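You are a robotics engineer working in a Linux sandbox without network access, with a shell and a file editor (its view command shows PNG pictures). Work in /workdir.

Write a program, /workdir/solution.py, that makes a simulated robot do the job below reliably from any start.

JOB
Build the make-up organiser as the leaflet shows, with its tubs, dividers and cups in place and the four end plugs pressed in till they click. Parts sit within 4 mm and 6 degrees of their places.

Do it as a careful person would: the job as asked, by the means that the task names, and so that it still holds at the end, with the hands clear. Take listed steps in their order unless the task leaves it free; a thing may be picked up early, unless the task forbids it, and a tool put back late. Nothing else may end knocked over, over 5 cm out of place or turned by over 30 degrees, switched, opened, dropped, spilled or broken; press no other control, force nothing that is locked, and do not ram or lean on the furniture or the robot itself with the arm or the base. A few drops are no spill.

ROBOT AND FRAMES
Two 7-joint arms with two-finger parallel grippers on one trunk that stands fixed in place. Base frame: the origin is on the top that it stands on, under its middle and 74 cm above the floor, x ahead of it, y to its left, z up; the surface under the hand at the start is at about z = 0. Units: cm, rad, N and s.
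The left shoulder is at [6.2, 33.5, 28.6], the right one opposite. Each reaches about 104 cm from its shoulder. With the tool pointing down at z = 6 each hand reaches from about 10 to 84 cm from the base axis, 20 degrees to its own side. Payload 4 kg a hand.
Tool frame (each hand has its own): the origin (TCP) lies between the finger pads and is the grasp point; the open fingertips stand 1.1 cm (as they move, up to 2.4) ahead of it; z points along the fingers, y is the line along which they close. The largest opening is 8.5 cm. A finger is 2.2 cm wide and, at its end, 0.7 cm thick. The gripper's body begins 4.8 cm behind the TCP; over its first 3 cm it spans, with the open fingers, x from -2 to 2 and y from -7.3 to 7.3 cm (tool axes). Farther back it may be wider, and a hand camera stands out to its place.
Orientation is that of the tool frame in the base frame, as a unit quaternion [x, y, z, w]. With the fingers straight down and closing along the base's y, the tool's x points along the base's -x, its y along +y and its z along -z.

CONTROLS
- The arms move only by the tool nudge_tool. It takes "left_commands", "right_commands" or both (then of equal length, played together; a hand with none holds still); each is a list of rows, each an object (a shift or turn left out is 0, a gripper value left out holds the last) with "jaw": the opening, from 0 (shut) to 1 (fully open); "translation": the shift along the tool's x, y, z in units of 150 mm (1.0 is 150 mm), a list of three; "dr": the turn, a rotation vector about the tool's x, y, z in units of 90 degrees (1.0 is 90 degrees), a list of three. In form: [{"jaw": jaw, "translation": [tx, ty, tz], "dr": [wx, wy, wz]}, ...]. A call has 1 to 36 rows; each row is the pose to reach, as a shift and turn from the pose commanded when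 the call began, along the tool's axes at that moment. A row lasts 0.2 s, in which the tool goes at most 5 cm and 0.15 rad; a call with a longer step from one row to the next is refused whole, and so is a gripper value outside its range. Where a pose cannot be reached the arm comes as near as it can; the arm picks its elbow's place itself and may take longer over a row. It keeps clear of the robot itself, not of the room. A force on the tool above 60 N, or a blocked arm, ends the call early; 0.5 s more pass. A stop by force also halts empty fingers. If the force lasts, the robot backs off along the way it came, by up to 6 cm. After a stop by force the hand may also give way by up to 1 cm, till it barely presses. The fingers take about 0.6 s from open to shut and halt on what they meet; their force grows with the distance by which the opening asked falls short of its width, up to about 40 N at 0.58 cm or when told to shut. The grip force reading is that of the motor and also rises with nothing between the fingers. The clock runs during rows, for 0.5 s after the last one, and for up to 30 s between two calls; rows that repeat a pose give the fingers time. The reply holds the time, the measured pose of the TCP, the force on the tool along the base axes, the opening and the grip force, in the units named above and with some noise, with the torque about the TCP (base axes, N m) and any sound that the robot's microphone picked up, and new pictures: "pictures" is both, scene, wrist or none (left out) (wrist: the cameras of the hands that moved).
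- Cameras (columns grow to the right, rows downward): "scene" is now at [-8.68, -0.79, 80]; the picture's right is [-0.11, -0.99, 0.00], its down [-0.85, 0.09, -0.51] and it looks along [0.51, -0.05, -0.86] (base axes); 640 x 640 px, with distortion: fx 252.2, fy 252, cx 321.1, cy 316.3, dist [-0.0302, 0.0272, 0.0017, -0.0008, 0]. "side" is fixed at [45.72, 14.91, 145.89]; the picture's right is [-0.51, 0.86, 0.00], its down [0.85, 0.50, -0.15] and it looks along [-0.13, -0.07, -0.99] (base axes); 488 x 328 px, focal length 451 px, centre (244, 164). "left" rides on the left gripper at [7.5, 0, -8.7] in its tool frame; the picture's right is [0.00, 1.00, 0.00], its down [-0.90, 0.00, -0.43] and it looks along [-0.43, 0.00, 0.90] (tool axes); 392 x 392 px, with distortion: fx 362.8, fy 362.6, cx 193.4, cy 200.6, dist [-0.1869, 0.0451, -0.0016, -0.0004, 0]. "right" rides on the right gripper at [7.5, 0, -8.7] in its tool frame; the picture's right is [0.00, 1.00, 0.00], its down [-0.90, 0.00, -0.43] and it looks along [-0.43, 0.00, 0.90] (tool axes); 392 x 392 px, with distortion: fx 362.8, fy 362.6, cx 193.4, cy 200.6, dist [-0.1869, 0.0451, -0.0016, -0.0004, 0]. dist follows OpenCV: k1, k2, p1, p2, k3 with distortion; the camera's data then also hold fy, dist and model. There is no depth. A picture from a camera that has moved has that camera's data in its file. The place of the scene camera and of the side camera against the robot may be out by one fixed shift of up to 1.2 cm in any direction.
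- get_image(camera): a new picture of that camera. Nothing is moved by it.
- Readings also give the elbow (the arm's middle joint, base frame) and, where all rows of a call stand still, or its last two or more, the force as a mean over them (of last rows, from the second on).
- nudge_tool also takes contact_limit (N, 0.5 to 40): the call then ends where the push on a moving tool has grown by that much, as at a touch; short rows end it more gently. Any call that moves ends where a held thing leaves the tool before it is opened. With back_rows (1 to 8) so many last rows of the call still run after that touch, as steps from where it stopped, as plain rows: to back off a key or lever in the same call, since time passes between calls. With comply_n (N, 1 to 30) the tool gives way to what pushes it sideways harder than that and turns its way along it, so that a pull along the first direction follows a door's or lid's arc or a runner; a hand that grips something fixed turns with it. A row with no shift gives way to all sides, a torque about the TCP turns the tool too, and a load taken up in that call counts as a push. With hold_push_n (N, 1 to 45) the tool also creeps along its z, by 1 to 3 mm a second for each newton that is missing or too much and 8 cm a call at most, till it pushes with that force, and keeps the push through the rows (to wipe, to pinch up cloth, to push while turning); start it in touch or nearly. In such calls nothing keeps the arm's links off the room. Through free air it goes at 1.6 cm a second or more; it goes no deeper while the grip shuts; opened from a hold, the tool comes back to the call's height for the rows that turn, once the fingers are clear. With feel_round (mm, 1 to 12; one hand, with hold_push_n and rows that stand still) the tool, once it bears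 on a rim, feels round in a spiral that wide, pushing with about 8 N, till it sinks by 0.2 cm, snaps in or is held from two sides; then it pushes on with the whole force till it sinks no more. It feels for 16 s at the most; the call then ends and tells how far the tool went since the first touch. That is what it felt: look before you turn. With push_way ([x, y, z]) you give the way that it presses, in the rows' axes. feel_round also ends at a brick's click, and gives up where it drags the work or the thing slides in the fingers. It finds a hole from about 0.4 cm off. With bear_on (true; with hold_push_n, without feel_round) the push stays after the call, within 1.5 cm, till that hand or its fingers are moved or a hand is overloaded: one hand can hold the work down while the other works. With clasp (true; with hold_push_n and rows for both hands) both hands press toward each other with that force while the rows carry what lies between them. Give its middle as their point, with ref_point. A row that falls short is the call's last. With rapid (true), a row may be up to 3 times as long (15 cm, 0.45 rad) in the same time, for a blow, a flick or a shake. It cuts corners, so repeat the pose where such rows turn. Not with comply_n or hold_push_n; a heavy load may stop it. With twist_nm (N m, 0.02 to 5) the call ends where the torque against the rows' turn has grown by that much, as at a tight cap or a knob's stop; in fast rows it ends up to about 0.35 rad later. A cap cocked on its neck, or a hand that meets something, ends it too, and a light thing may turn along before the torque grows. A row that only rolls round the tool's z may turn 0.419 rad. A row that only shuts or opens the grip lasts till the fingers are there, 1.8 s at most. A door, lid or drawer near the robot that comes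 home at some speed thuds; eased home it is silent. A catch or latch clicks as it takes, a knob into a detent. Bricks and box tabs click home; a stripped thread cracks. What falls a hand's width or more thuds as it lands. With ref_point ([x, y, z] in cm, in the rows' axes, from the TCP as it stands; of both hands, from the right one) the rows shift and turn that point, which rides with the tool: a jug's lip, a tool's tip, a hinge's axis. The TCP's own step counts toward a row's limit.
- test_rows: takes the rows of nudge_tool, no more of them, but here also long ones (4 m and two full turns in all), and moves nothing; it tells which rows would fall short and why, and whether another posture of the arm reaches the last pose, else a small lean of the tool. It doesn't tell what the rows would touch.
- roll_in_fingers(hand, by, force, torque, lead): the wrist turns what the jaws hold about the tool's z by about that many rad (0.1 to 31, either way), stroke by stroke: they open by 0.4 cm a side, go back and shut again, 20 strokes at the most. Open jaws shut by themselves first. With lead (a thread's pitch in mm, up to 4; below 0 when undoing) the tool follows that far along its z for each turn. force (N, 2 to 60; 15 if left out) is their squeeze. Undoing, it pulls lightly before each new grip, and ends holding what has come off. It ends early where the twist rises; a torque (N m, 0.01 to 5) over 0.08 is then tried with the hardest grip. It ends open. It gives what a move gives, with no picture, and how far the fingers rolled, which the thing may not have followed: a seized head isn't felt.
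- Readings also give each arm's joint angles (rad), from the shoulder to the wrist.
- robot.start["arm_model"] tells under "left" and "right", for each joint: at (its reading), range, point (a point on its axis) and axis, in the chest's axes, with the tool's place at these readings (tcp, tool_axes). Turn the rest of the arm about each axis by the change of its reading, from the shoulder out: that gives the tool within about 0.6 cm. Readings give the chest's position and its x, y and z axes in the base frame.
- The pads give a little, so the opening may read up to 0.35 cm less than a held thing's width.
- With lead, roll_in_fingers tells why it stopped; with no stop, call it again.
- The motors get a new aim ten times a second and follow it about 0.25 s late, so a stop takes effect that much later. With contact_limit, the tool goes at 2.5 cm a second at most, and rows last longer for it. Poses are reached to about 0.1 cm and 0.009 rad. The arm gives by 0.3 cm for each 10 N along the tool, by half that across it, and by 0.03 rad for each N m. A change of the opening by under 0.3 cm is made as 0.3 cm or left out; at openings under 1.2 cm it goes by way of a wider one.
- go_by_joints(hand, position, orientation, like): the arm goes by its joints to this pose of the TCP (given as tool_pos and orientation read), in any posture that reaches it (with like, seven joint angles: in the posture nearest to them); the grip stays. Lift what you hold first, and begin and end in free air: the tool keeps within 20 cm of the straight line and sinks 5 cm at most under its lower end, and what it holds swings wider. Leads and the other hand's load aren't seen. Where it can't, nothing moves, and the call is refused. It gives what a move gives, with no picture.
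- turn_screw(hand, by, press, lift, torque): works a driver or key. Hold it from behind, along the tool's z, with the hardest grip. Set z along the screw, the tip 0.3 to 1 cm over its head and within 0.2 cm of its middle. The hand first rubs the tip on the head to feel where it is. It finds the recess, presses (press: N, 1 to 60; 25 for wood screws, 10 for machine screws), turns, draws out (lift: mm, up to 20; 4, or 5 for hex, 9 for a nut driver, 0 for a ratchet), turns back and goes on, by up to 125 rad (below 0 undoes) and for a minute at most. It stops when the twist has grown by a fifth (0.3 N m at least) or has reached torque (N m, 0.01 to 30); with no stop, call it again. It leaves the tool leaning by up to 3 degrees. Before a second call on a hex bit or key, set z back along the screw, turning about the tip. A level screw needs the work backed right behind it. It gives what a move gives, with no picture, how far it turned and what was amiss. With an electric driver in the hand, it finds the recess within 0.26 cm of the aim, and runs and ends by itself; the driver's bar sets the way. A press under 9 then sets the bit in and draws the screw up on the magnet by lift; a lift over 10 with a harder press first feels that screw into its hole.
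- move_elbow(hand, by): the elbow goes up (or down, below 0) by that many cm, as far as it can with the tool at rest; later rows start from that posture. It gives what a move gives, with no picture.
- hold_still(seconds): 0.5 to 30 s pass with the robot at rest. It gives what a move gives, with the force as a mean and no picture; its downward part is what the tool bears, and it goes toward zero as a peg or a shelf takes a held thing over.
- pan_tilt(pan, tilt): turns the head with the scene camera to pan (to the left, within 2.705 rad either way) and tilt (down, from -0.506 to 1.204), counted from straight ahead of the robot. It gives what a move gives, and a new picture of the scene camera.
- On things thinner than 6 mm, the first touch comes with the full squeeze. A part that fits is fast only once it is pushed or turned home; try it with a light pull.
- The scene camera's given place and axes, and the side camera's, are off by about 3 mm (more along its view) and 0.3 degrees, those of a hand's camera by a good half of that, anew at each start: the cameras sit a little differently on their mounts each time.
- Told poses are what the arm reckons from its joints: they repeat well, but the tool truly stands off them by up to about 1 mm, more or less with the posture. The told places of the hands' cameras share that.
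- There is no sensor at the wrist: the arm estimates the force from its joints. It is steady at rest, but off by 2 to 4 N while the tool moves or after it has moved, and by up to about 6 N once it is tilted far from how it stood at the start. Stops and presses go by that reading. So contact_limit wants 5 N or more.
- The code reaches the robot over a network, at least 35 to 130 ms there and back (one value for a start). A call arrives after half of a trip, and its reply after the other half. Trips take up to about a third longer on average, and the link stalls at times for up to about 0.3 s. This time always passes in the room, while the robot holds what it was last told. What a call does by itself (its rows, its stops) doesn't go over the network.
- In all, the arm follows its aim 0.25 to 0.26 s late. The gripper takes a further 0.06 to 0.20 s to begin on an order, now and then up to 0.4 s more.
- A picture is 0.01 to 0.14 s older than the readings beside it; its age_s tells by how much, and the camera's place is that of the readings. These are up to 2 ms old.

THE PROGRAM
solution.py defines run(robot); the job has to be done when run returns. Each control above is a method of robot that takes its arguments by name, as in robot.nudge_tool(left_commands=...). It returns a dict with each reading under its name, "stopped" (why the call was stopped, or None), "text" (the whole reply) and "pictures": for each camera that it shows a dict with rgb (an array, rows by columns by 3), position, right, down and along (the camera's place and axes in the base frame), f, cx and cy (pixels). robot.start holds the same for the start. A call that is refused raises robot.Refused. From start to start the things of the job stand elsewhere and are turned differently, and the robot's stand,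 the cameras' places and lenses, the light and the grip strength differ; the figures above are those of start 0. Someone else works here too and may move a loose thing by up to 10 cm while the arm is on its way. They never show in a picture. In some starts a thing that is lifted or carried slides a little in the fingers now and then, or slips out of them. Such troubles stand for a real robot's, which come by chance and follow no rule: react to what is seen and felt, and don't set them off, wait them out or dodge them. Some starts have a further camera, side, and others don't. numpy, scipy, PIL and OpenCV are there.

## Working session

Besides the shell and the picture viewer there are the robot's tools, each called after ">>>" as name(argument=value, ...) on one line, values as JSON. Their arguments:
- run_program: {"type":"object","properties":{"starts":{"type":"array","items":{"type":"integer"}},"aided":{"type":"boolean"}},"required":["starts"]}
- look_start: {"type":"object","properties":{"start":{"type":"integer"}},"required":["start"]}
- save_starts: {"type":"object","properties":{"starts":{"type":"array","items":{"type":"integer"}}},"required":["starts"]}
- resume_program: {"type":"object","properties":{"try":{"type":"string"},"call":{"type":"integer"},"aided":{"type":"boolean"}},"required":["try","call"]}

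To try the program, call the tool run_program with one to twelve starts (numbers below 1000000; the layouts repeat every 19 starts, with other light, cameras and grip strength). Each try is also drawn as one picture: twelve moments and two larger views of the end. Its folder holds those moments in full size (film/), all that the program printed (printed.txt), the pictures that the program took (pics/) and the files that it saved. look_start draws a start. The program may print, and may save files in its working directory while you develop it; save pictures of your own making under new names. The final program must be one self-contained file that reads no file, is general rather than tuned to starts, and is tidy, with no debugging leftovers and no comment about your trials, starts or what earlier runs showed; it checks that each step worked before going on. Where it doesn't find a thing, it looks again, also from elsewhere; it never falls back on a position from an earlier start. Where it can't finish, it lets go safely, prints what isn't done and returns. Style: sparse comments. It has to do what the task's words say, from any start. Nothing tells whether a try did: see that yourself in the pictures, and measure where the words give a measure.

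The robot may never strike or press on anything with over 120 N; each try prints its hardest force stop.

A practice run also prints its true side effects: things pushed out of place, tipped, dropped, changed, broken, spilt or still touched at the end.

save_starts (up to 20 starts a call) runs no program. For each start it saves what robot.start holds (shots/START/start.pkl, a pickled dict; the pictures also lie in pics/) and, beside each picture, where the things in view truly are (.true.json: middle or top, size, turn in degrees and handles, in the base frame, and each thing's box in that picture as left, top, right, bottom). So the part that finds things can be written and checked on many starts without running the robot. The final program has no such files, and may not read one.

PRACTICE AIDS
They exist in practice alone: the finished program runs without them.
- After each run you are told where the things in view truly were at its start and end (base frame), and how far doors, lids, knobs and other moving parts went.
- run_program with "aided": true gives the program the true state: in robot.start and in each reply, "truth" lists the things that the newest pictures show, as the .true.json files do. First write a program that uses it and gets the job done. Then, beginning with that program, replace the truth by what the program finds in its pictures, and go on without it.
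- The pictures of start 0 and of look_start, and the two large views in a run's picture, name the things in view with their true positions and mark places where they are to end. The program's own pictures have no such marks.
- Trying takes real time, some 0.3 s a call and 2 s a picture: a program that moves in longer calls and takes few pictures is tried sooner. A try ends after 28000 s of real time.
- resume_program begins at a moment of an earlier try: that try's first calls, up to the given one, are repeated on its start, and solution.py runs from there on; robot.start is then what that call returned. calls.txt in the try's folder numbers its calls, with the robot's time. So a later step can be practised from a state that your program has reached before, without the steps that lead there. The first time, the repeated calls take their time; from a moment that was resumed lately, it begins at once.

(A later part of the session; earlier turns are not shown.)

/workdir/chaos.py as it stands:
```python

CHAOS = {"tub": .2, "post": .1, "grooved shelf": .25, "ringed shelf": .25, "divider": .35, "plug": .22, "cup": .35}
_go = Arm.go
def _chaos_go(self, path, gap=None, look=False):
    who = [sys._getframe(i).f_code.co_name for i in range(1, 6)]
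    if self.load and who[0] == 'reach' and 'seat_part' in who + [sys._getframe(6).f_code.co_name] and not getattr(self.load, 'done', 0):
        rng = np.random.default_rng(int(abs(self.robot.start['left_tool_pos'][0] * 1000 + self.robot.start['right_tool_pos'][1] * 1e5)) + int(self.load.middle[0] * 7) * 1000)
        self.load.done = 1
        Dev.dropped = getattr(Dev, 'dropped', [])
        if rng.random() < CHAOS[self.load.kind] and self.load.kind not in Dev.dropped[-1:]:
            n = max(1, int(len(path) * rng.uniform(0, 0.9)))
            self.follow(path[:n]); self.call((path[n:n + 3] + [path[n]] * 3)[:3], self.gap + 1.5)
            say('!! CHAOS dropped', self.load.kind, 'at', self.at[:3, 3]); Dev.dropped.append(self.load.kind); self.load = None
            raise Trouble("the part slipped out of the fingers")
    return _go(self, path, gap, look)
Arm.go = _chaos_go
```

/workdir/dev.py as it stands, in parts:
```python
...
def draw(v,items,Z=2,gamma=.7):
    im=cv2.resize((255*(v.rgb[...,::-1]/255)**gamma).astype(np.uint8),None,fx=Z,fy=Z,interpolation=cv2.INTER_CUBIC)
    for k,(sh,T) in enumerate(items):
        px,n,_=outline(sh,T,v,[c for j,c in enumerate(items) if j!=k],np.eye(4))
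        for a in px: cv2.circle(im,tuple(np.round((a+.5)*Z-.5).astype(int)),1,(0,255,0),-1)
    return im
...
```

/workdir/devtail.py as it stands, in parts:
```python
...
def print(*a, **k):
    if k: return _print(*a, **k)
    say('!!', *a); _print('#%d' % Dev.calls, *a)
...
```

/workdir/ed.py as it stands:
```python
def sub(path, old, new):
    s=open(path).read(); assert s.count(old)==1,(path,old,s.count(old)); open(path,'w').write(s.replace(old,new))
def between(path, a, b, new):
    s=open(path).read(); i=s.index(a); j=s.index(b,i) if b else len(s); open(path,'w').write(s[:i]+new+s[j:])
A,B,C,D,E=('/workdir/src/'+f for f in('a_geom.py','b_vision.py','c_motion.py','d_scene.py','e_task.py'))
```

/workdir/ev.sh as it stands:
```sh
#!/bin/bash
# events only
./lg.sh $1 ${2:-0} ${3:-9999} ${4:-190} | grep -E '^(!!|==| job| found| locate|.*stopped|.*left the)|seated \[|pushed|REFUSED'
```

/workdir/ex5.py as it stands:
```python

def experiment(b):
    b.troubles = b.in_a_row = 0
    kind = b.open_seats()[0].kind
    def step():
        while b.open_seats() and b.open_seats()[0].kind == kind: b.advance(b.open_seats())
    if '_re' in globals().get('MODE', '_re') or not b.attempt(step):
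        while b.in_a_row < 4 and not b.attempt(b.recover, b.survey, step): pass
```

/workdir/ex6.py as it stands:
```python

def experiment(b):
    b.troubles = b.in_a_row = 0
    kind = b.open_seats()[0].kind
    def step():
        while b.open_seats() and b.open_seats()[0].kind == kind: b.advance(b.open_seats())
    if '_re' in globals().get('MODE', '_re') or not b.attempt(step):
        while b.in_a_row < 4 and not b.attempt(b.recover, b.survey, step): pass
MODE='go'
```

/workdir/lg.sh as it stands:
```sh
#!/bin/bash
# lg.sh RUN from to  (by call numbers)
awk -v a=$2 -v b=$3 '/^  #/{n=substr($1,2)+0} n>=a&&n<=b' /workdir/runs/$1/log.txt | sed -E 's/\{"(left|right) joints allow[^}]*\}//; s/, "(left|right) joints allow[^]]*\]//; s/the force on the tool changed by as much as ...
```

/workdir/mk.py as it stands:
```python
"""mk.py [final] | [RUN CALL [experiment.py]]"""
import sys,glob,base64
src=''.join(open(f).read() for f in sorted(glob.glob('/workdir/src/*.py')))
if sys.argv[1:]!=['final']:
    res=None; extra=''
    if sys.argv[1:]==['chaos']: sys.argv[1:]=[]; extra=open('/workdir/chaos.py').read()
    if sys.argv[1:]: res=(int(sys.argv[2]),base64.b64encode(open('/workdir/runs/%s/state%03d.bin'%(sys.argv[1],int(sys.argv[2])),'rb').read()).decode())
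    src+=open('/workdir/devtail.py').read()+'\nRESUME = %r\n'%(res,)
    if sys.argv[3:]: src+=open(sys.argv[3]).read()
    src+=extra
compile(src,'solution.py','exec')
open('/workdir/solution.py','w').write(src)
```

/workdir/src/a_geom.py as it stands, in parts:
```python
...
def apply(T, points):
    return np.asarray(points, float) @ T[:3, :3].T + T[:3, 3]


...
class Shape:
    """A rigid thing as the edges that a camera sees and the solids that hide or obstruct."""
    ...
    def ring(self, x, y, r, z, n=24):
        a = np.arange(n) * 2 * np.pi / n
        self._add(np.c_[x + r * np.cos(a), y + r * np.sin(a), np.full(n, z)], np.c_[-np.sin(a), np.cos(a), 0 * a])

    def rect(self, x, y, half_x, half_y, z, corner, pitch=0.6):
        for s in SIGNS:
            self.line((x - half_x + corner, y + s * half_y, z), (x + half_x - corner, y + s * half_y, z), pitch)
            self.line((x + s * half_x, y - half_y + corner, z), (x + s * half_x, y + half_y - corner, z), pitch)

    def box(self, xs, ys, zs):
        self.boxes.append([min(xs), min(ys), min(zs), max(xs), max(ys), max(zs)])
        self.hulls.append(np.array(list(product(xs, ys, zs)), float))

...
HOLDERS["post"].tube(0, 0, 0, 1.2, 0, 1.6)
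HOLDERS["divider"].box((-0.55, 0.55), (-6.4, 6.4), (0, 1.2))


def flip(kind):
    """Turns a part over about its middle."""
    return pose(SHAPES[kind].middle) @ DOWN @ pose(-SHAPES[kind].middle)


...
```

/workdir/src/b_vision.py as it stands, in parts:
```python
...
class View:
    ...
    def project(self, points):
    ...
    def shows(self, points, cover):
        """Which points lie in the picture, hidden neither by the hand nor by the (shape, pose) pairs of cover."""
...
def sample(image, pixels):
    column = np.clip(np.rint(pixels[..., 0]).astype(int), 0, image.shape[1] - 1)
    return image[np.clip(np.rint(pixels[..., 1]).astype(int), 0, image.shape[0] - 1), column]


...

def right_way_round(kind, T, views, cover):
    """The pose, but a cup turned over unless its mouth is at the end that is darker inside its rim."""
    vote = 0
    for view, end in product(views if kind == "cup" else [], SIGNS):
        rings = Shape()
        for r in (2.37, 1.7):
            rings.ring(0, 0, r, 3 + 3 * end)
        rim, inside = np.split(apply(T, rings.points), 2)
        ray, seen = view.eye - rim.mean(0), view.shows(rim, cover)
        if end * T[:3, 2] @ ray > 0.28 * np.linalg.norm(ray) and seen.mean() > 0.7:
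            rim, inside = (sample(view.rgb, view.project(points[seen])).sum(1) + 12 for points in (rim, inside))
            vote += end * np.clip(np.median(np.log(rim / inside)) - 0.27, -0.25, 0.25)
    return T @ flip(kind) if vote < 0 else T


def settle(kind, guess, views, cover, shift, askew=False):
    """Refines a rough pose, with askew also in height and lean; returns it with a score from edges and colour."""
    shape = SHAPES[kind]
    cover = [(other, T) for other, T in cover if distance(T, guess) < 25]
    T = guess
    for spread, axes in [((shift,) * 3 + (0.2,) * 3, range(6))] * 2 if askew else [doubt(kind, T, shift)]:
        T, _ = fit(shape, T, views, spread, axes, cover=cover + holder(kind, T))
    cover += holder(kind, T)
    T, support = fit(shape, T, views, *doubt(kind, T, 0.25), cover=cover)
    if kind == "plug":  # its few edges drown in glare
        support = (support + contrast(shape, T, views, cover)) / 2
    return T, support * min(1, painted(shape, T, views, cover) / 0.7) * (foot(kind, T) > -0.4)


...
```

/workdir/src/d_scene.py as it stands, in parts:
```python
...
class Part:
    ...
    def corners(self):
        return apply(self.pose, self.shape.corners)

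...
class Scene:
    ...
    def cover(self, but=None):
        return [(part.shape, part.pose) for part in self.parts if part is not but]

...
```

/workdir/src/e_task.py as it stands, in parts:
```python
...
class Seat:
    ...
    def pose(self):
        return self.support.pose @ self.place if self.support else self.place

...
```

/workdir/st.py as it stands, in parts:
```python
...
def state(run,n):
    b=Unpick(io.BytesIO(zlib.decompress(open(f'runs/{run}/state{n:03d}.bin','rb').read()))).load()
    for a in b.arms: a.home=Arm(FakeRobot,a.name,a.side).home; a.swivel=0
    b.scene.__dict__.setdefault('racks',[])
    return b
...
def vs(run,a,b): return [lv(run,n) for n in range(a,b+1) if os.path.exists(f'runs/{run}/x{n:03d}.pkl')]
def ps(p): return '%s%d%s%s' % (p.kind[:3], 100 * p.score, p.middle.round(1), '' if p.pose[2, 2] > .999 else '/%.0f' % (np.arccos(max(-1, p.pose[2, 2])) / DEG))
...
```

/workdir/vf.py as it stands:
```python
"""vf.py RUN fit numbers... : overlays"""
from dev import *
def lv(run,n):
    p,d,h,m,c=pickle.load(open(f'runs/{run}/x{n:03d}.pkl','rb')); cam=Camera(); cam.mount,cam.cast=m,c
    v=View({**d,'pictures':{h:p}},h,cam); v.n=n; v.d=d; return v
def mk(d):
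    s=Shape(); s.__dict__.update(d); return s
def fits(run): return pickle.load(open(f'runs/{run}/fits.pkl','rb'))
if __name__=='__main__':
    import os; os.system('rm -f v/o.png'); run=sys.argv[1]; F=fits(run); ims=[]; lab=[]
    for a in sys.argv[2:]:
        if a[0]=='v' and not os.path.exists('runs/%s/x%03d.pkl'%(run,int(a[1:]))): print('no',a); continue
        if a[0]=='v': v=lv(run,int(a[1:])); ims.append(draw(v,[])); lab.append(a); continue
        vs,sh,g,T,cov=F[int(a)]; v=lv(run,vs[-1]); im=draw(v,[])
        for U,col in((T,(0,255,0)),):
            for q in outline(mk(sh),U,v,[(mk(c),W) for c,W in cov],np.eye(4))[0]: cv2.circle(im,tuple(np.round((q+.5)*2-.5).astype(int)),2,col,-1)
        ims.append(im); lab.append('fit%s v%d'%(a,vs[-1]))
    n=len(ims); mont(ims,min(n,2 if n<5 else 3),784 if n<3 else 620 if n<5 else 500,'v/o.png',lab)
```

View /workdir/v/o.png

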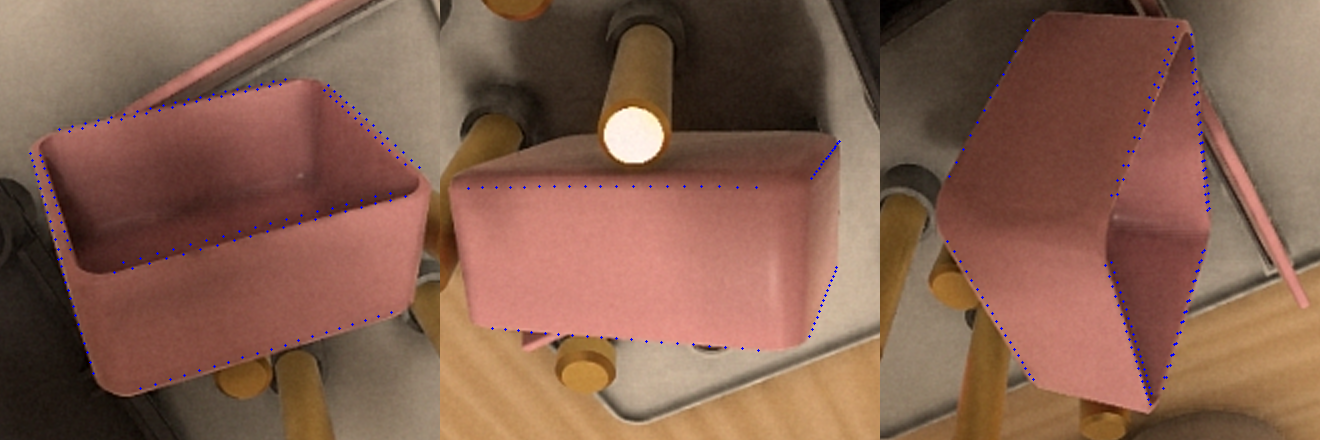

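```bash
cd /workdir && python - <<'E'
from ed import *
sub(A,'''HOLDERS["divider"].box((-0.55, 0.55), (-6.4, 6.4), (0, 1.2))
''','''HOLDERS["divider"].box((-0.55, 0.55), (-6.4, 6.4), (0, 1.2))
MOUTHS = {"cup": Shape(), "tub": Shape()}
MOUTHS["cup"].ring(0, 0, 2.37, 6)
MOUTHS["tub"].rect(0, 0, 3.47, 4.37, 3.95, 0.8)
''')
between(B,'def right_way_round(','def settle(kind','''def hollowness(kind, T, views, cover):
    """Above 0 where the pictures show a part's mouth as a hollow: darker than its rim and unevenly shaded."""
    rings, vote = [apply(T, MOUTHS[kind].points * (size, size, 1)) for size in (1, 0.75, 0.35)], 0
    for view in views:
        ray, seen = view.eye - rings[0].mean(0), view.shows(rings[0], cover)
        if T[:3, 2] @ ray > 0.28 * np.linalg.norm(ray) and seen.mean() > 0.7:
            light = np.log(sample(cv2.blur(view.rgb.sum(2), (3, 3)), view.project(np.array(rings)[:, seen])) + 12)
            vote += np.clip(np.median(light[0] - light[1]) + np.ptp(np.percentile(light[1:], (20, 80))) - 0.35, -0.25, 0.25)
    return vote


def right_way_round(kind, T, views, cover):
    return max(T, T @ flip(kind), key=lambda T: hollowness(kind, T, views, cover)) if kind in MOUTHS else T


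''')
E
cat > t9.py <<'E'
from st import *
def H(p,V,cov): return ' '.join('%d:%+.2f/%+.2f'%(v.n,*h) for v in V for h in [[hollowness(p.kind,T,[v],cov) for T in(p.pose,p.pose@flip(p.kind))]] if any(h))
b=state('020_start23',85)
for p in b.scene.loose:
    if p.kind in MOUTHS: print(ps(p),H(p,vs('020_start23',56,79),b.scene.cover(p)))
for run,n in(('019_start19',347),('019_start25',432),('019_start29',522),('019_start29',591),('019_start29',633)):
    b=state(run,n)
    for p in b.scene.loose:
        if p.kind=='cup' and p.pose[2,2]<.9: print(run,ps(p),H(p,vs(run,n-24,n+4),b.scene.cover(p)))
for run in sorted(glob.glob('runs/019_start*')):
    run=run[5:]; out=[]
    for i,(vn,sh,g,T,cov) in enumerate(fits(run)):
        k='cup' if len(sh['tubes'])==2 else 'tub' if len(sh['boxes'])==5 else None
        if sh.get('paint')=='pink' and k and len(vn)==1 and lv(run,vn[0]).gap>6.5: out.append(k+H(Part(k,T),[lv(run,vn[0])],[(mk(c),U) for c,U in cov]))
    print(run,*out)
E
python t9.py
```

```text
tub79[ 24.8 -43.2   2.5] 65:+0.25/+0.00 67:+0.09/+0.00 70:+0.15/+0.00
cup75[41.5 18.   3.5] 58:+0.25/+0.00 59:+0.25/+0.00 60:+0.25/+0.00 61:+0.25/+0.00
cup73[ 40.8 -18.3   3.6] 67:+0.25/+0.00 68:+0.25/+0.00 69:+0.25/+0.00 70:+0.25/+0.00
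tub64[26.1 27.5  6.8]/70 59:+0.25/+0.00 60:+0.25/+0.00 74:+0.13/+0.00
019_start19 cup55[ 37.6 -39.2   3. ]/90 349:+0.00/-0.13 350:+0.25/+0.00 351:+0.25/+0.00
019_start25 cup51[ 35.5 -24.5   3. ]/90 427:+0.00/+0.25 430:-0.14/+0.00
019_start29 cup63[ 40.8 -25.5   3. ]/90 502:-0.25/+0.00 503:-0.18/+0.00 517:+0.00/+0.25
019_start29 cup63[ 37.2 -37.6   3. ]/90 595:-0.14/+0.00
019_start29 cup86[31.7  7.  21.5]/180 610:+0.00/-0.25 612:+0.00/-0.10 613:+0.00/-0.22 619:+0.00/-0.25 630:+0.00/-0.14 631:+0.00/-0.25 632:+0.00/-0.25 633:+0.00/-0.14 635:+0.00/-0.25 636:+0.00/-0.25
019_start19 tub52:+0.25/+0.00 tub66:+0.25/+0.00 cup347:+0.25/+0.00 cup360:+0.25/+0.00
019_start20 tub61:+0.25/+0.00 tub78:+0.25/+0.00
019_start21 tub59:+0.25/+0.00 tub95:+0.25/+0.00
019_start22 tub84:+0.25/+0.00 tub98:+0.25/+0.00
019_start23 tub118:+0.25/+0.00
019_start24 tub57:+0.25/+0.00 tub71:+0.25/+0.00 cup378:+0.25/+0.00 cup391:+0.25/+0.00
019_start25 tub58:+0.25/+0.00 tub71:+0.25/+0.00 cup372:+0.25/+0.00 cup453:-0.25/+0.00
019_start26 tub55:+0.25/+0.00 tub68:+0.25/+0.00
019_start27 tub54:+0.25/+0.00 tub111:+0.25/+0.00
019_start28 tub55:+0.25/+0.00 tub70:+0.25/+0.00 cup358:+0.25/+0.00 cup371:+0.25/+0.00
019_start29 tub55:+0.25/+0.00 tub87:+0.25/+0.00 cup544:+0.25/+0.00 cup606:-0.25/+0.00 cup664:+0.25/+0.00
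019_start36 tub57:+0.25/+0.00 tub72:+0.25/+0.00 cup420:+0.25/+0.00 cup437:+0.25/+0.00
```

```bash
cd /workdir && python mk.py 020_start23 85 ex6.py
```

```text
(no output)
```

>>> resume_program(try="020_start23", call=85, aided=true)

```text
start 23: the program ran to its end; ended at 494 s after 41 calls; force stops 0; side effects: none; picture: runs/021_start23/film.png
truly, at the start (base frame, cm): rack base middle [34.2, -2.4, 1.3], turned 177.0 degrees; grooved shelf middle [39.0, 34.4, 2.2], turned -90.0 degrees; ringed shelf middle [44.2, -37.3, 2.0], turned 14.0 degrees; rack post middle [21.5, 30.3, 4.8], turned -90.0 degrees; rack post middle [21.5, 35.1, 4.8], turned -90.0 degrees; rack post middle [27.1, 30.3, 4.8], turned -90.0 degrees; rack post middle [27.1, 35.1, 4.8], turned -90.0 degrees; little tub middle [24.4, 41.7, 2.5], turned -90.0 degrees; brush cup middle [41.7, 18.2, 3.5], turned -90.0 degrees; shelf divider middle [24.3, 24.5, 2.6], turned -90.0 degrees; rack post middle [21.6, -31.9, 4.8], turned -88.0 degrees; rack post middle [21.8, -36.7, 4.8], turned -88.0 degrees; rack post middle [27.2, -31.7, 4.8], turned -88.0 degrees; rack post middle [27.4, -36.5, 4.8], turned -88.0 degrees; little tub middle [24.8, -43.2, 2.5], turned -88.0 degrees; brush cup middle [40.7, -18.3, 3.5], turned -167.0 degrees
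truly, at the end (base frame, cm): rack base middle [34.3, -2.5, 1.3], turned 177.0 degrees; grooved shelf middle [39.0, 34.4, 2.2], turned -90.0 degrees; ringed shelf middle [44.2, -37.3, 2.0], turned 14.0 degrees; rack post middle [21.2, 30.4, 4.8], turned -88.0 degrees; rack post middle [21.5, 35.1, 4.8], turned -90.0 degrees; rack post middle [27.2, 30.6, 4.8], turned -88.0 degrees; rack post middle [27.1, 35.1, 4.8], turned -90.0 degrees; little tub middle [38.4, -2.9, 2.8], turned 177.0 degrees; brush cup middle [41.7, 18.2, 3.5], turned -90.0 degrees; shelf divider middle [24.3, 24.3, 2.6], turned -90.0 degrees; rack post middle [21.6, -31.9, 4.8], turned -88.0 degrees; rack post middle [21.8, -36.7, 4.8], turned -88.0 degrees; rack post middle [27.2, -31.7, 4.8], turned -88.0 degrees; rack post middle [27.4, -36.5, 4.8], turned -88.0 degrees; little tub middle [30.3, -2.4, 2.8], turned -3.0 degrees; brush cup middle [40.7, -18.3, 3.5], turned -167.0 degrees
#126 calls 126 real 116 s
```

```bash
cd /workdir && ./ev.sh 021_start23 100; tail -5 runs/021_start23/log.txt | cut -c1-200
```

```text
 seated [-.04 .15 .12] .77
== tub after call 101
 job left tub64[26.1 27.5 6.8]/70 tilt 56 in part -15 open 1.6 pick
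 locate [-.08 .13 -. ] [26.8 29.26 6.16] .77
 locate [-.03 .01 -.01] [26.77 29.27 6.16] .76
 pushed [-.18 -.23 .06]
 seated [-.01 .1 .18] .9
!! calls 126 real 116 s
  #126 494/116s nudge l n13  at [43.28 -2.91 12.66] F [-1.  2. -0.] gap 8.48 q3 -0.7 
    fit8 measure_stack v[126] d [-0.12 -0.23 -0.01] r [0. 0. 0.] s 0.77 at [34.26 -2.65 -0.01]
    fit9 measure_seated v[126] d [ 0.01 -0.11  0.18] r [-0.2  0.  -0. ] s 0.90 at [38.35 -3.01  0.97]
    seated [-0.01  0.1   0.18] 0.9
!! calls 126 real 116 s
```

```bash
cd /workdir && python mk.py 019_start27 166 ex5.py
```

```text
(no output)
```

>>> resume_program(try="019_start27", call=166, aided=true)

```text
start 27: the program ran to its end; ended at 751 s after 36 calls; force stops 0; side effects: none; picture: runs/022_start27/film.png
truly, at the start (base frame, cm): rack base middle [24.3, -2.8, 1.3], turned 145.0 degrees; grooved shelf middle [43.5, 33.9, 2.0], turned -17.0 degrees; ringed shelf middle [40.0, -49.4, 2.0], turned -127.0 degrees; rack post middle [18.2, 27.3, 4.8], turned -90.0 degrees; rack post middle [18.2, 32.1, 4.8], turned -90.0 degrees; rack post middle [23.8, 27.3, 4.8], turned -90.0 degrees; rack post middle [23.8, 32.1, 4.8], turned -90.0 degrees; little tub middle [21.0, 38.7, 2.5], turned -90.0 degrees; brush cup middle [38.5, 15.3, 3.5], turned -90.0 degrees; shelf divider middle [21.0, 21.5, 2.6], turned -90.0 degrees; rack post middle [18.2, -36.3, 4.8], turned -90.0 degrees; rack post middle [18.2, -41.1, 4.8], turned -90.0 degrees; rack post middle [23.8, -36.3, 4.8], turned -90.0 degrees; rack post middle [23.8, -41.1, 4.8], turned -90.0 degrees; little tub middle [21.0, -47.7, 2.5], turned -90.0 degrees; brush cup middle [34.1, -26.6, 3.5], turned 28.0 degrees
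truly, at the end (base frame, cm): rack base middle [24.3, -3.0, 1.3], turned 145.0 degrees; grooved shelf middle [24.3, -3.0, 9.6], turned -35.0 degrees; ringed shelf middle [40.0, -49.4, 2.0], turned -127.0 degrees; rack post middle [29.3, -13.0, 5.1], turned -12.0 degrees; rack post middle [18.2, 32.1, 4.8], turned -90.0 degrees; rack post middle [13.3, -1.7, 5.1], turned -65.0 degrees; rack post middle [19.3, 7.0, 5.1], turned -140.0 degrees; little tub middle [21.0, -0.7, 2.8], turned -35.0 degrees; brush cup middle [38.5, 15.3, 3.5], turned -90.0 degrees; shelf divider middle [21.0, 21.5, 2.6], turned -90.0 degrees; rack post middle [18.2, -36.3, 4.8], turned -90.0 degrees; rack post middle [18.2, -41.1, 4.8], turned -90.0 degrees; rack post middle [35.4, -4.3, 5.1], turned -44.0 degrees; rack post middle [23.8, -41.1, 4.8], turned -90.0 degrees; little tub middle [27.6, -5.4, 2.8], turned -35.0 degrees; brush cup middle [34.1, -26.6, 3.5], turned 28.0 degrees
#202 calls 202 real 121 s
```

```bash
cd /workdir && ./ev.sh 022_start27; tail -3 runs/022_start27/log.txt | cut -c1-200; python mk.py 019_start36 203 ex5.py
```

```text
== recover after call 166
 found v169-183 on None: DOUBT gro47[28.8 3.9 6.8]/60 gro44[28.9 3.9 6.8]/59 gro29[29.5 5. 7.4]/120 gro29[29.4 5. 7.5]/120 MISSING ['grooved shelf']
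 found v188-190 on None: gro62[29. 4.1 6.7]/59 DOUBT MISSING []
== grooved shelf after call 190
 job left gro62[29. 4.1 6.7]/59 tilt -34 in part 25 open 1.6 pick
 locate [.03 -.06 -.02] [28.29 2.73 5.78] .6
 locate [-.03 .02 .01] [28.26 2.75 5.79] .58
 pushed [.09 -.06 -.22]
 seated [-. -. -.04] .73
!! calls 202 real 121 s
    fit9 measure_seated v[202] d [ 0.   -0.   -0.04] r [ 0.2 -0.4 -0.1] s 0.73 at [24.4  -3.01  7.86]
    seated [-0.   -0.   -0.04] 0.73
!! calls 202 real 121 s
```

>>> resume_program(try="019_start36", call=203, aided=true)

```text
start 36: the program ran to its end; ended at 989 s after 69 calls; force stops 0; side effects: none; picture: runs/023_start36/film.png
truly, at the start (base frame, cm): rack base middle [35.3, 8.2, 1.3], turned 12.0 degrees; grooved shelf middle [42.8, 54.6, 2.0], turned 179.0 degrees; ringed shelf middle [48.2, -23.9, 2.0], turned 17.0 degrees; rack post middle [22.2, 40.0, 4.8], turned -87.0 degrees; rack post middle [21.9, 44.8, 4.8], turned -87.0 degrees; rack post middle [27.8, 40.3, 4.8], turned -87.0 degrees; rack post middle [27.5, 45.1, 4.8], turned -87.0 degrees; little tub middle [24.4, 51.5, 2.5], turned -87.0 degrees; brush cup middle [43.1, 29.1, 3.5], turned -87.0 degrees; shelf divider middle [25.3, 34.3, 2.6], turned -87.0 degrees; rack post middle [21.4, -21.5, 4.8], turned -89.0 degrees; rack post middle [21.5, -26.3, 4.8], turned -89.0 degrees; rack post middle [27.0, -21.4, 4.8], turned -89.0 degrees; rack post middle [27.1, -26.2, 4.8], turned -89.0 degrees; little tub middle [24.5, -32.9, 2.5], turned -89.0 degrees; brush cup middle [41.4, -9.1, 3.5], turned -89.0 degrees
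truly, at the end (base frame, cm): rack base middle [35.3, 8.3, 1.3], turned 12.0 degrees; grooved shelf middle [35.4, 8.3, 9.6], turned 12.0 degrees; ringed shelf middle [48.2, -23.9, 2.0], turned 17.0 degrees; rack post middle [22.2, 40.0, 4.8], turned -87.0 degrees; rack post middle [21.9, 44.8, 4.8], turned -87.0 degrees; rack post middle [26.9, 1.0, 5.1], turned -112.0 degrees; rack post middle [27.5, 45.1, 4.8], turned -87.0 degrees; little tub middle [31.4, 7.4, 2.8], turned -168.0 degrees; brush cup middle [43.1, 29.1, 3.5], turned -87.0 degrees; shelf divider middle [32.0, 7.5, 11.8], turned 12.0 degrees; rack post middle [46.1, 5.2, 5.1], turned -95.0 degrees; rack post middle [21.5, -26.3, 4.8], turned -89.0 degrees; rack post middle [43.8, 15.6, 5.1], turned 31.0 degrees; rack post middle [24.7, 11.4, 5.1], turned 154.0 degrees; little tub middle [39.3, 9.2, 2.8], turned 12.0 degrees; brush cup middle [41.4, -9.1, 3.5], turned -89.0 degrees
#235 Trouble: the fingers met something at the divider.
#272 calls 272 real 201 s
```

```bash
cd /workdir && ./ev.sh 023_start36; tail -3 runs/023_start36/log.txt | cut -c1-200; python mk.py 019_start22 166 ex5.py
```

```text
== recover after call 203
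 found v206-220 on None: DOUBT div58[25.3 31.4 1.9]/131 div58[25.3 31.4 1.9]/131 div57[25.3 31.4 1.9]/48 div37[25.3 30.6 2.6] MISSING ['divider']
 found v225-228 on None: div70[25.3 31.5 1.9]/49 DOUBT MISSING []
== divider after call 228
 job left div70[25.3 31.5 1.9]/49 tilt 50 in part 15 open 1.7 pick
 locate [-.01 -.11 -. ] [25.26 32.94 .55] .65
 locate [-.01 . .03] [25.25 32.94 .58] .7
!! Trouble: the fingers met something at the divider.
== recover after call 235
 found v241-255 on None: DOUBT MISSING []
== divider after call 255
 job left div70[25.3 31.4 2. ]/49 tilt 51 in part 15 open 1.7 pick
 locate [-.07 -.14 -. ] [25.18 32.8 .58] .69
 locate [-.02 .01 .03] [25.16 32.81 .61] .71
 pushed [.09 -.12 .12]
 seated [-.21 -.06 -.04] .8
!! calls 272 real 201 s
    fit7 measure_seated v[272] d [-0.19 -0.11 -0.04] r [ 0.4 -1.3  0.2] s 0.80 at [31.99  7.47  9.65]
    seated [-0.21 -0.06 -0.04] 0.8
!! calls 272 real 201 s
```

>>> resume_program(try="019_start22", call=166, aided=true)

```text
start 22: the program ran to its end; ended at 1092 s after 145 calls; force stops 0; side effects: none; picture: runs/024_start22/film.png
truly, at the start (base frame, cm): rack base middle [34.4, 4.9, 1.3], turned 4.0 degrees; grooved shelf middle [40.7, 36.5, 2.2], turned -90.0 degrees; ringed shelf middle [45.9, -33.7, 2.0], turned -3.0 degrees; rack post middle [23.2, 32.3, 4.8], turned -90.0 degrees; rack post middle [23.2, 37.1, 4.8], turned -90.0 degrees; rack post middle [28.8, 32.3, 4.8], turned -90.0 degrees; rack post middle [28.8, 37.1, 4.8], turned -90.0 degrees; little tub middle [26.0, 43.7, 2.5], turned -90.0 degrees; brush cup middle [44.3, 19.5, 3.5], turned 77.0 degrees; shelf divider middle [26.0, 26.5, 2.6], turned -90.0 degrees; rack post middle [21.7, -29.0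, 4.8], turned -90.0 degrees; rack post middle [21.7, -33.8, 4.8], turned -90.0 degrees; rack post middle [27.3, -28.9, 4.8], turned -90.0 degrees; rack post middle [27.3, -33.7, 4.8], turned -90.0 degrees; little tub middle [24.5, -40.4, 2.5], turned -90.0 degrees; brush cup middle [41.9, -16.9, 3.5], turned -90.0 degrees
truly, at the end (base frame, cm): rack base middle [34.4, 5.1, 1.3], turned 4.0 degrees; grooved shelf middle [34.4, 5.0, 9.6], turned -176.0 degrees; ringed shelf middle [46.2, -34.2, 2.0], turned -3.0 degrees; rack post middle [23.2, 32.3, 4.8], turned -90.0 degrees; rack post middle [23.2, 37.1, 4.8], turned -90.0 degrees; rack post middle [43.8, 11.0, 5.1], turned 32.0 degrees; rack post middle [44.5, 0.4, 5.1], turned 108.0 degrees; little tub middle [38.4, 5.4, 2.8], turned -176.0 degrees; brush cup middle [44.3, 19.5, 3.5], turned 77.0 degrees; shelf divider middle [37.8, 5.3, 11.8], turned -176.0 degrees; rack post middle [21.9, -29.2, 4.8], turned -93.0 degrees; rack post middle [21.9, -34.0, 4.8], turned -92.0 degrees; rack post middle [24.3, 9.7, 5.1], turned -136.0 degrees; rack post middle [25.0, -0.9, 5.1], turned -135.0 degrees; little tub middle [30.3, 4.9, 2.8], turned 4.0 degrees; brush cup middle [42.4, -17.4, 3.5], turned -91.0 degrees
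#213 Trouble: the fingers missed the divider.
#248 Trouble: the fingers missed the divider.
#284 Trouble: the fingers missed the divider.
#311 Trouble: the fingers missed the divider.
#311 calls 311 real 426 s
```

```bash
cd /workdir && ./ev.sh 024_start22; tail -3 runs/024_start22/log.txt | cut -c1-200
```

```text
== recover after call 166
 found v169-183 on None: DOUBT div72[28. -9. .2]/90 div70[27.9 -8.9 .8]/98 div69[27.9 -8.9 .9]/99 MISSING ['divider']
 found v184-191 on None: div71[28.1 -8.9 .8]/83 DOUBT MISSING []
== divider after call 191
 job left div64[26. 26.7 2.6] tilt 25 in part 25 open 1.7 pick
 locate [.07 -.1 . ] [26.09 26.59 .53] .78
 locate [. . .] [26.09 26.59 .53] .69
 pushed [.08 -.06 .02]
 seated [.02 -.07 .06] .83
== divider after call 204
 job right div71[28.1 -8.9 .8]/83 tilt -7 in part 90 open 5.5 pick
 locate [-.05 .04 -.03] [27.03 -7.04 .53] .83
 locate [.03 -.04 -. ] [27.06 -7.08 .53] .79
!! Trouble: the fingers missed the divider.
== recover after call 213
 found v218-233 on None: DOUBT div73[29.8 -11.4 .2]/90 div71[29.8 -11.3 .9]/104 div71[29.8 -11.3 .9]/104 MISSING ['divider']
 found v234-241 on None: div71[29.9 -11.3 1. ]/78 DOUBT MISSING []
== divider after call 241
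 job right div71[29.9 -11.3 1. ]/78 tilt -13 in part 90 open 5.5 pick
 locate [-.06 -.01 -. ] [29.24 -9.38 .54] .76
 locate [.02 -.01 -.03] [29.26 -9.39 .51] .77
!! Trouble: the fingers missed the divider.
== recover after call 248
 found v254-268 on None: DOUBT div67[30.6 -13.8 .7]/90 div61[30.5 -13.7 1.2]/76 div61[30.5 -13.7 1.1]/79 MISSING ['divider']
 found v269-276 on None: div67[30.7 -13.7 1.2]/83 DOUBT MISSING []
== divider after call 276
 job left div67[30.7 -13.7 1.2]/83 tilt -17 in part -90 open 5.5 pull_out
 locate [.09 -.03 . ] [31.37 -15.7 .95] .76
 locate [-.02 . -.02] [31.35 -15.7 .93] .76
!! Trouble: the fingers missed the divider.
== recover after call 284
 found v289-304 on None: DOUBT MISSING []
== divider after call 304
 job left div67[30.7 -13.7 1.2]/83 tilt 17 in part 90 open 5.5 pull_out
 locate [.22 .17 -. ] [31.58 -15.53 .93] .74
 locate [.04 -.02 -.03] [31.62 -15.54 .9 ] .7
!! Trouble: the fingers missed the divider.
!! calls 311 real 426 s
  #311 1092/426s nudge l n3  at [ 30.86 -14.21   3.95] F [ 1.  0. -2.] gap 5.52 q3 -0.2 
!! Trouble: the fingers missed the divider.
!! calls 311 real 426 s
```

```bash
cd /workdir && ./lg.sh 024_start22 205 216; ./lg.sh 024_start22 242 250;  ./lg.sh 024_start22 278 286; ls runs/024_start22/x2[0-4]*; cat > t9.py <<'E'
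from st import *
run='024_start22'; rows=[]
for n,a,z in((204,205,213),(241,242,248),(276,277,284)):
    b=state(run,n); p=[p for p in b.scene.loose if p.kind=='divider'][0]; print(p.pose[:3].round(2), p.corners[:,2].round(2))
    V=vs(run,n-8,n)[-1:]+vs(run,a,z); rows.append(np.hstack([cv2.resize(draw(v,[(p.shape,p.pose)]),(420,420),interpolation=cv2.INTER_AREA) for v in V[-3:]]))
cv2.imwrite('v/o.png',np.vstack(rows))
E
python t9.py
```

```text
 #205 748/128s l n17 at [43.76 35.76 31.1 ] F [-. . -1.] gap 8.48 q3 .1 
 #206 750/129s l n6 at [44.99 43.02 32.03] F [-1. -2. -1.] gap 8.48 q3 .2 
 #207 754/132s r n16 at [39.59 -31.51 27.75] F [. . 2.] gap 8.53 q3 -.2 
 #208 756/133s r n11 at [34.32 -19.94 22.98] F [-. . 1.] gap 8.53 q3 -.5 
 #209 761/137s r n18 at [28.96 -8.43 17.98] F [. 1. 1.] gap 8.53 q3 -.8 
 locate [-.05 .04 -.03] [27.03 -7.04 .53] .83
 #210 764/140s r n12 at [24.27 -10.67 5.14] F [2. 1. 3.] gap 5.52 q3 -.5 
 locate [.03 -.04 -. ] [27.06 -7.08 .53] .79
 #211 766/141s r n7 {lim8} at [24.3 -10.65 3.09] F [-. 1. 2.] gap 5.52 q3 -.5 
 #212 768/144s r n3 at [24.33 -10.71 3.27] F [. 1. 8.] gap .00 q3 -.5 
 #213 770/147s r n3 at [24.34 -10.72 3.27] F [-. 2. 2.] gap 5.48 q3 -.5 
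!! Trouble: the fingers missed the divider.
== recover after call 213
 #214 775/151s r n21 at [31.59 -22.06 14.07] F [-. 2. .] gap 5.48 q3 -.4 
 #215 778/152s r n11 at [38.28 -32.65 23.6 ] F [1. 1. -.] gap 5.48 q3 -.1 
 #216 782/156s r n16 at [44.99 -42.94 31.89] F [-1. 1. -1.] gap 5.48 q3 .1 
 #242 872/239s r n17 at [32.65 -11.11 13.02] F [. 2. 2.] gap 8.48 q3 -.5 
 #243 876/241s r n12 at [32.31 -10.86 13.42] F [-. . -1.] gap 8.48 q3 -.8 
 #244 879/244s r n17 at [31.99 -10.61 13.66] F [. 1. 1.] gap 8.48 q3 -1.1 
 locate [-.06 -.01 -. ] [29.24 -9.38 .54] .76
 #245 882/246s r n10 at [25.73 -12.18 5.84] F [1. 1. 3.] gap 5.48 q3 -.9 
 locate [.02 -.01 -.03] [29.26 -9.39 .51] .77
 #246 885/248s r n8 {lim8} at [25.74 -12.16 3.26] F [. 1. 2.] gap 5.48 q3 -.8 
 #247 886/251s r n3 at [25.81 -11.95 3.67] F [-2. 4. 14.] gap .00 q3 -.8 
 #248 889/253s r n3 at [25.81 -11.96 3.64] F [. 2. 1.] gap 5.52 q3 -.8 
!! Trouble: the fingers missed the divider.
== recover after call 248
 #249 894/257s r n21 at [32.98 -23.73 14.89] F [-. 2. .] gap 5.52 q3 -.8 
 #250 896/259s r n12 at [40.15 -35.3 25.72] F [-1. 3. -.] gap 5.52 q3 -.5 
 #278 994/344s l n16 at [40.66 19.36 24.75] F [-1. -. -1.] gap 8.48 q3 -.2 
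 #279 998/346s l n12 at [36.39 -5.04 16.34] F [. 1. -1.] gap 8.48 q3 -.5 
 #280 1000/349s l n10 at [35.01 -12.27 13.33] F [1. . -1.] gap 8.48 q3 -.6 
 locate [.09 -.03 . ] [31.37 -15.7 .95] .76
 #281 1003/351s l n9 at [30.45 -14.06 5.78] F [-. . .] gap 5.48 q3 -.5 
 locate [-.02 . -.02] [31.35 -15.7 .93] .76
 #282 1005/353s l n7 {lim8} at [30.49 -14.26 3.77] F [-. -. 5.] gap 5.56 q3 -.5 
 #283 1007/356s l n3 at [30.57 -14.33 3.78] F [3. -2. 4.] gap .00 q3 -.5 
 #284 1009/358s l n3 at [30.6 -14.35 3.88] F [1. 2. .] gap 5.52 q3 -.5 
!! Trouble: the fingers missed the divider.
== recover after call 284
 #285 1014/362s l n20 at [36.63 10.34 17.74] F [. . -.] gap 5.52 q3 -.3 
 #286 1017/365s l n12 at [43.02 35.43 29.25] F [. -2. -1.] gap 5.52 q3 .1 
runs/024_start22/x204.pkl
runs/024_start22/x209.pkl
runs/024_start22/x210.pkl
runs/024_start22/x218.pkl
runs/024_start22/x219.pkl
runs/024_start22/x220.pkl
runs/024_start22/x221.pkl
runs/024_start22/x222.pkl
runs/024_start22/x223.pkl
runs/024_start22/x228.pkl
runs/024_start22/x229.pkl
runs/024_start22/x230.pkl
runs/024_start22/x231.pkl
runs/024_start22/x232.pkl
runs/024_start22/x233.pkl
runs/024_start22/x234.pkl
runs/024_start22/x237.pkl
runs/024_start22/x241.pkl
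runs/024_start22/x244.pkl
runs/024_start22/x245.pkl
[[ 0.01  0.88  0.47 27.09]
 [-0.13  0.47 -0.87 -7.08]
 [-0.99 -0.05  0.12  0.56]] [1.05 1.55 0.43 0.93 0.69 1.19 0.08 0.58]
[[ 0.    0.95  0.31 29.3 ]
 [-0.22  0.3  -0.93 -9.37]
 [-0.98 -0.06  0.21  0.54]] [ 1.1   1.97  0.33  1.2   0.75  1.62 -0.02  0.85]
[[  0.    -0.96  -0.29  31.29]
 [  0.13  -0.29   0.95 -15.66]
 [ -0.99  -0.04   0.13   0.95]] [1.38 1.92 0.87 1.4  1.03 1.56 0.51 1.04]
```

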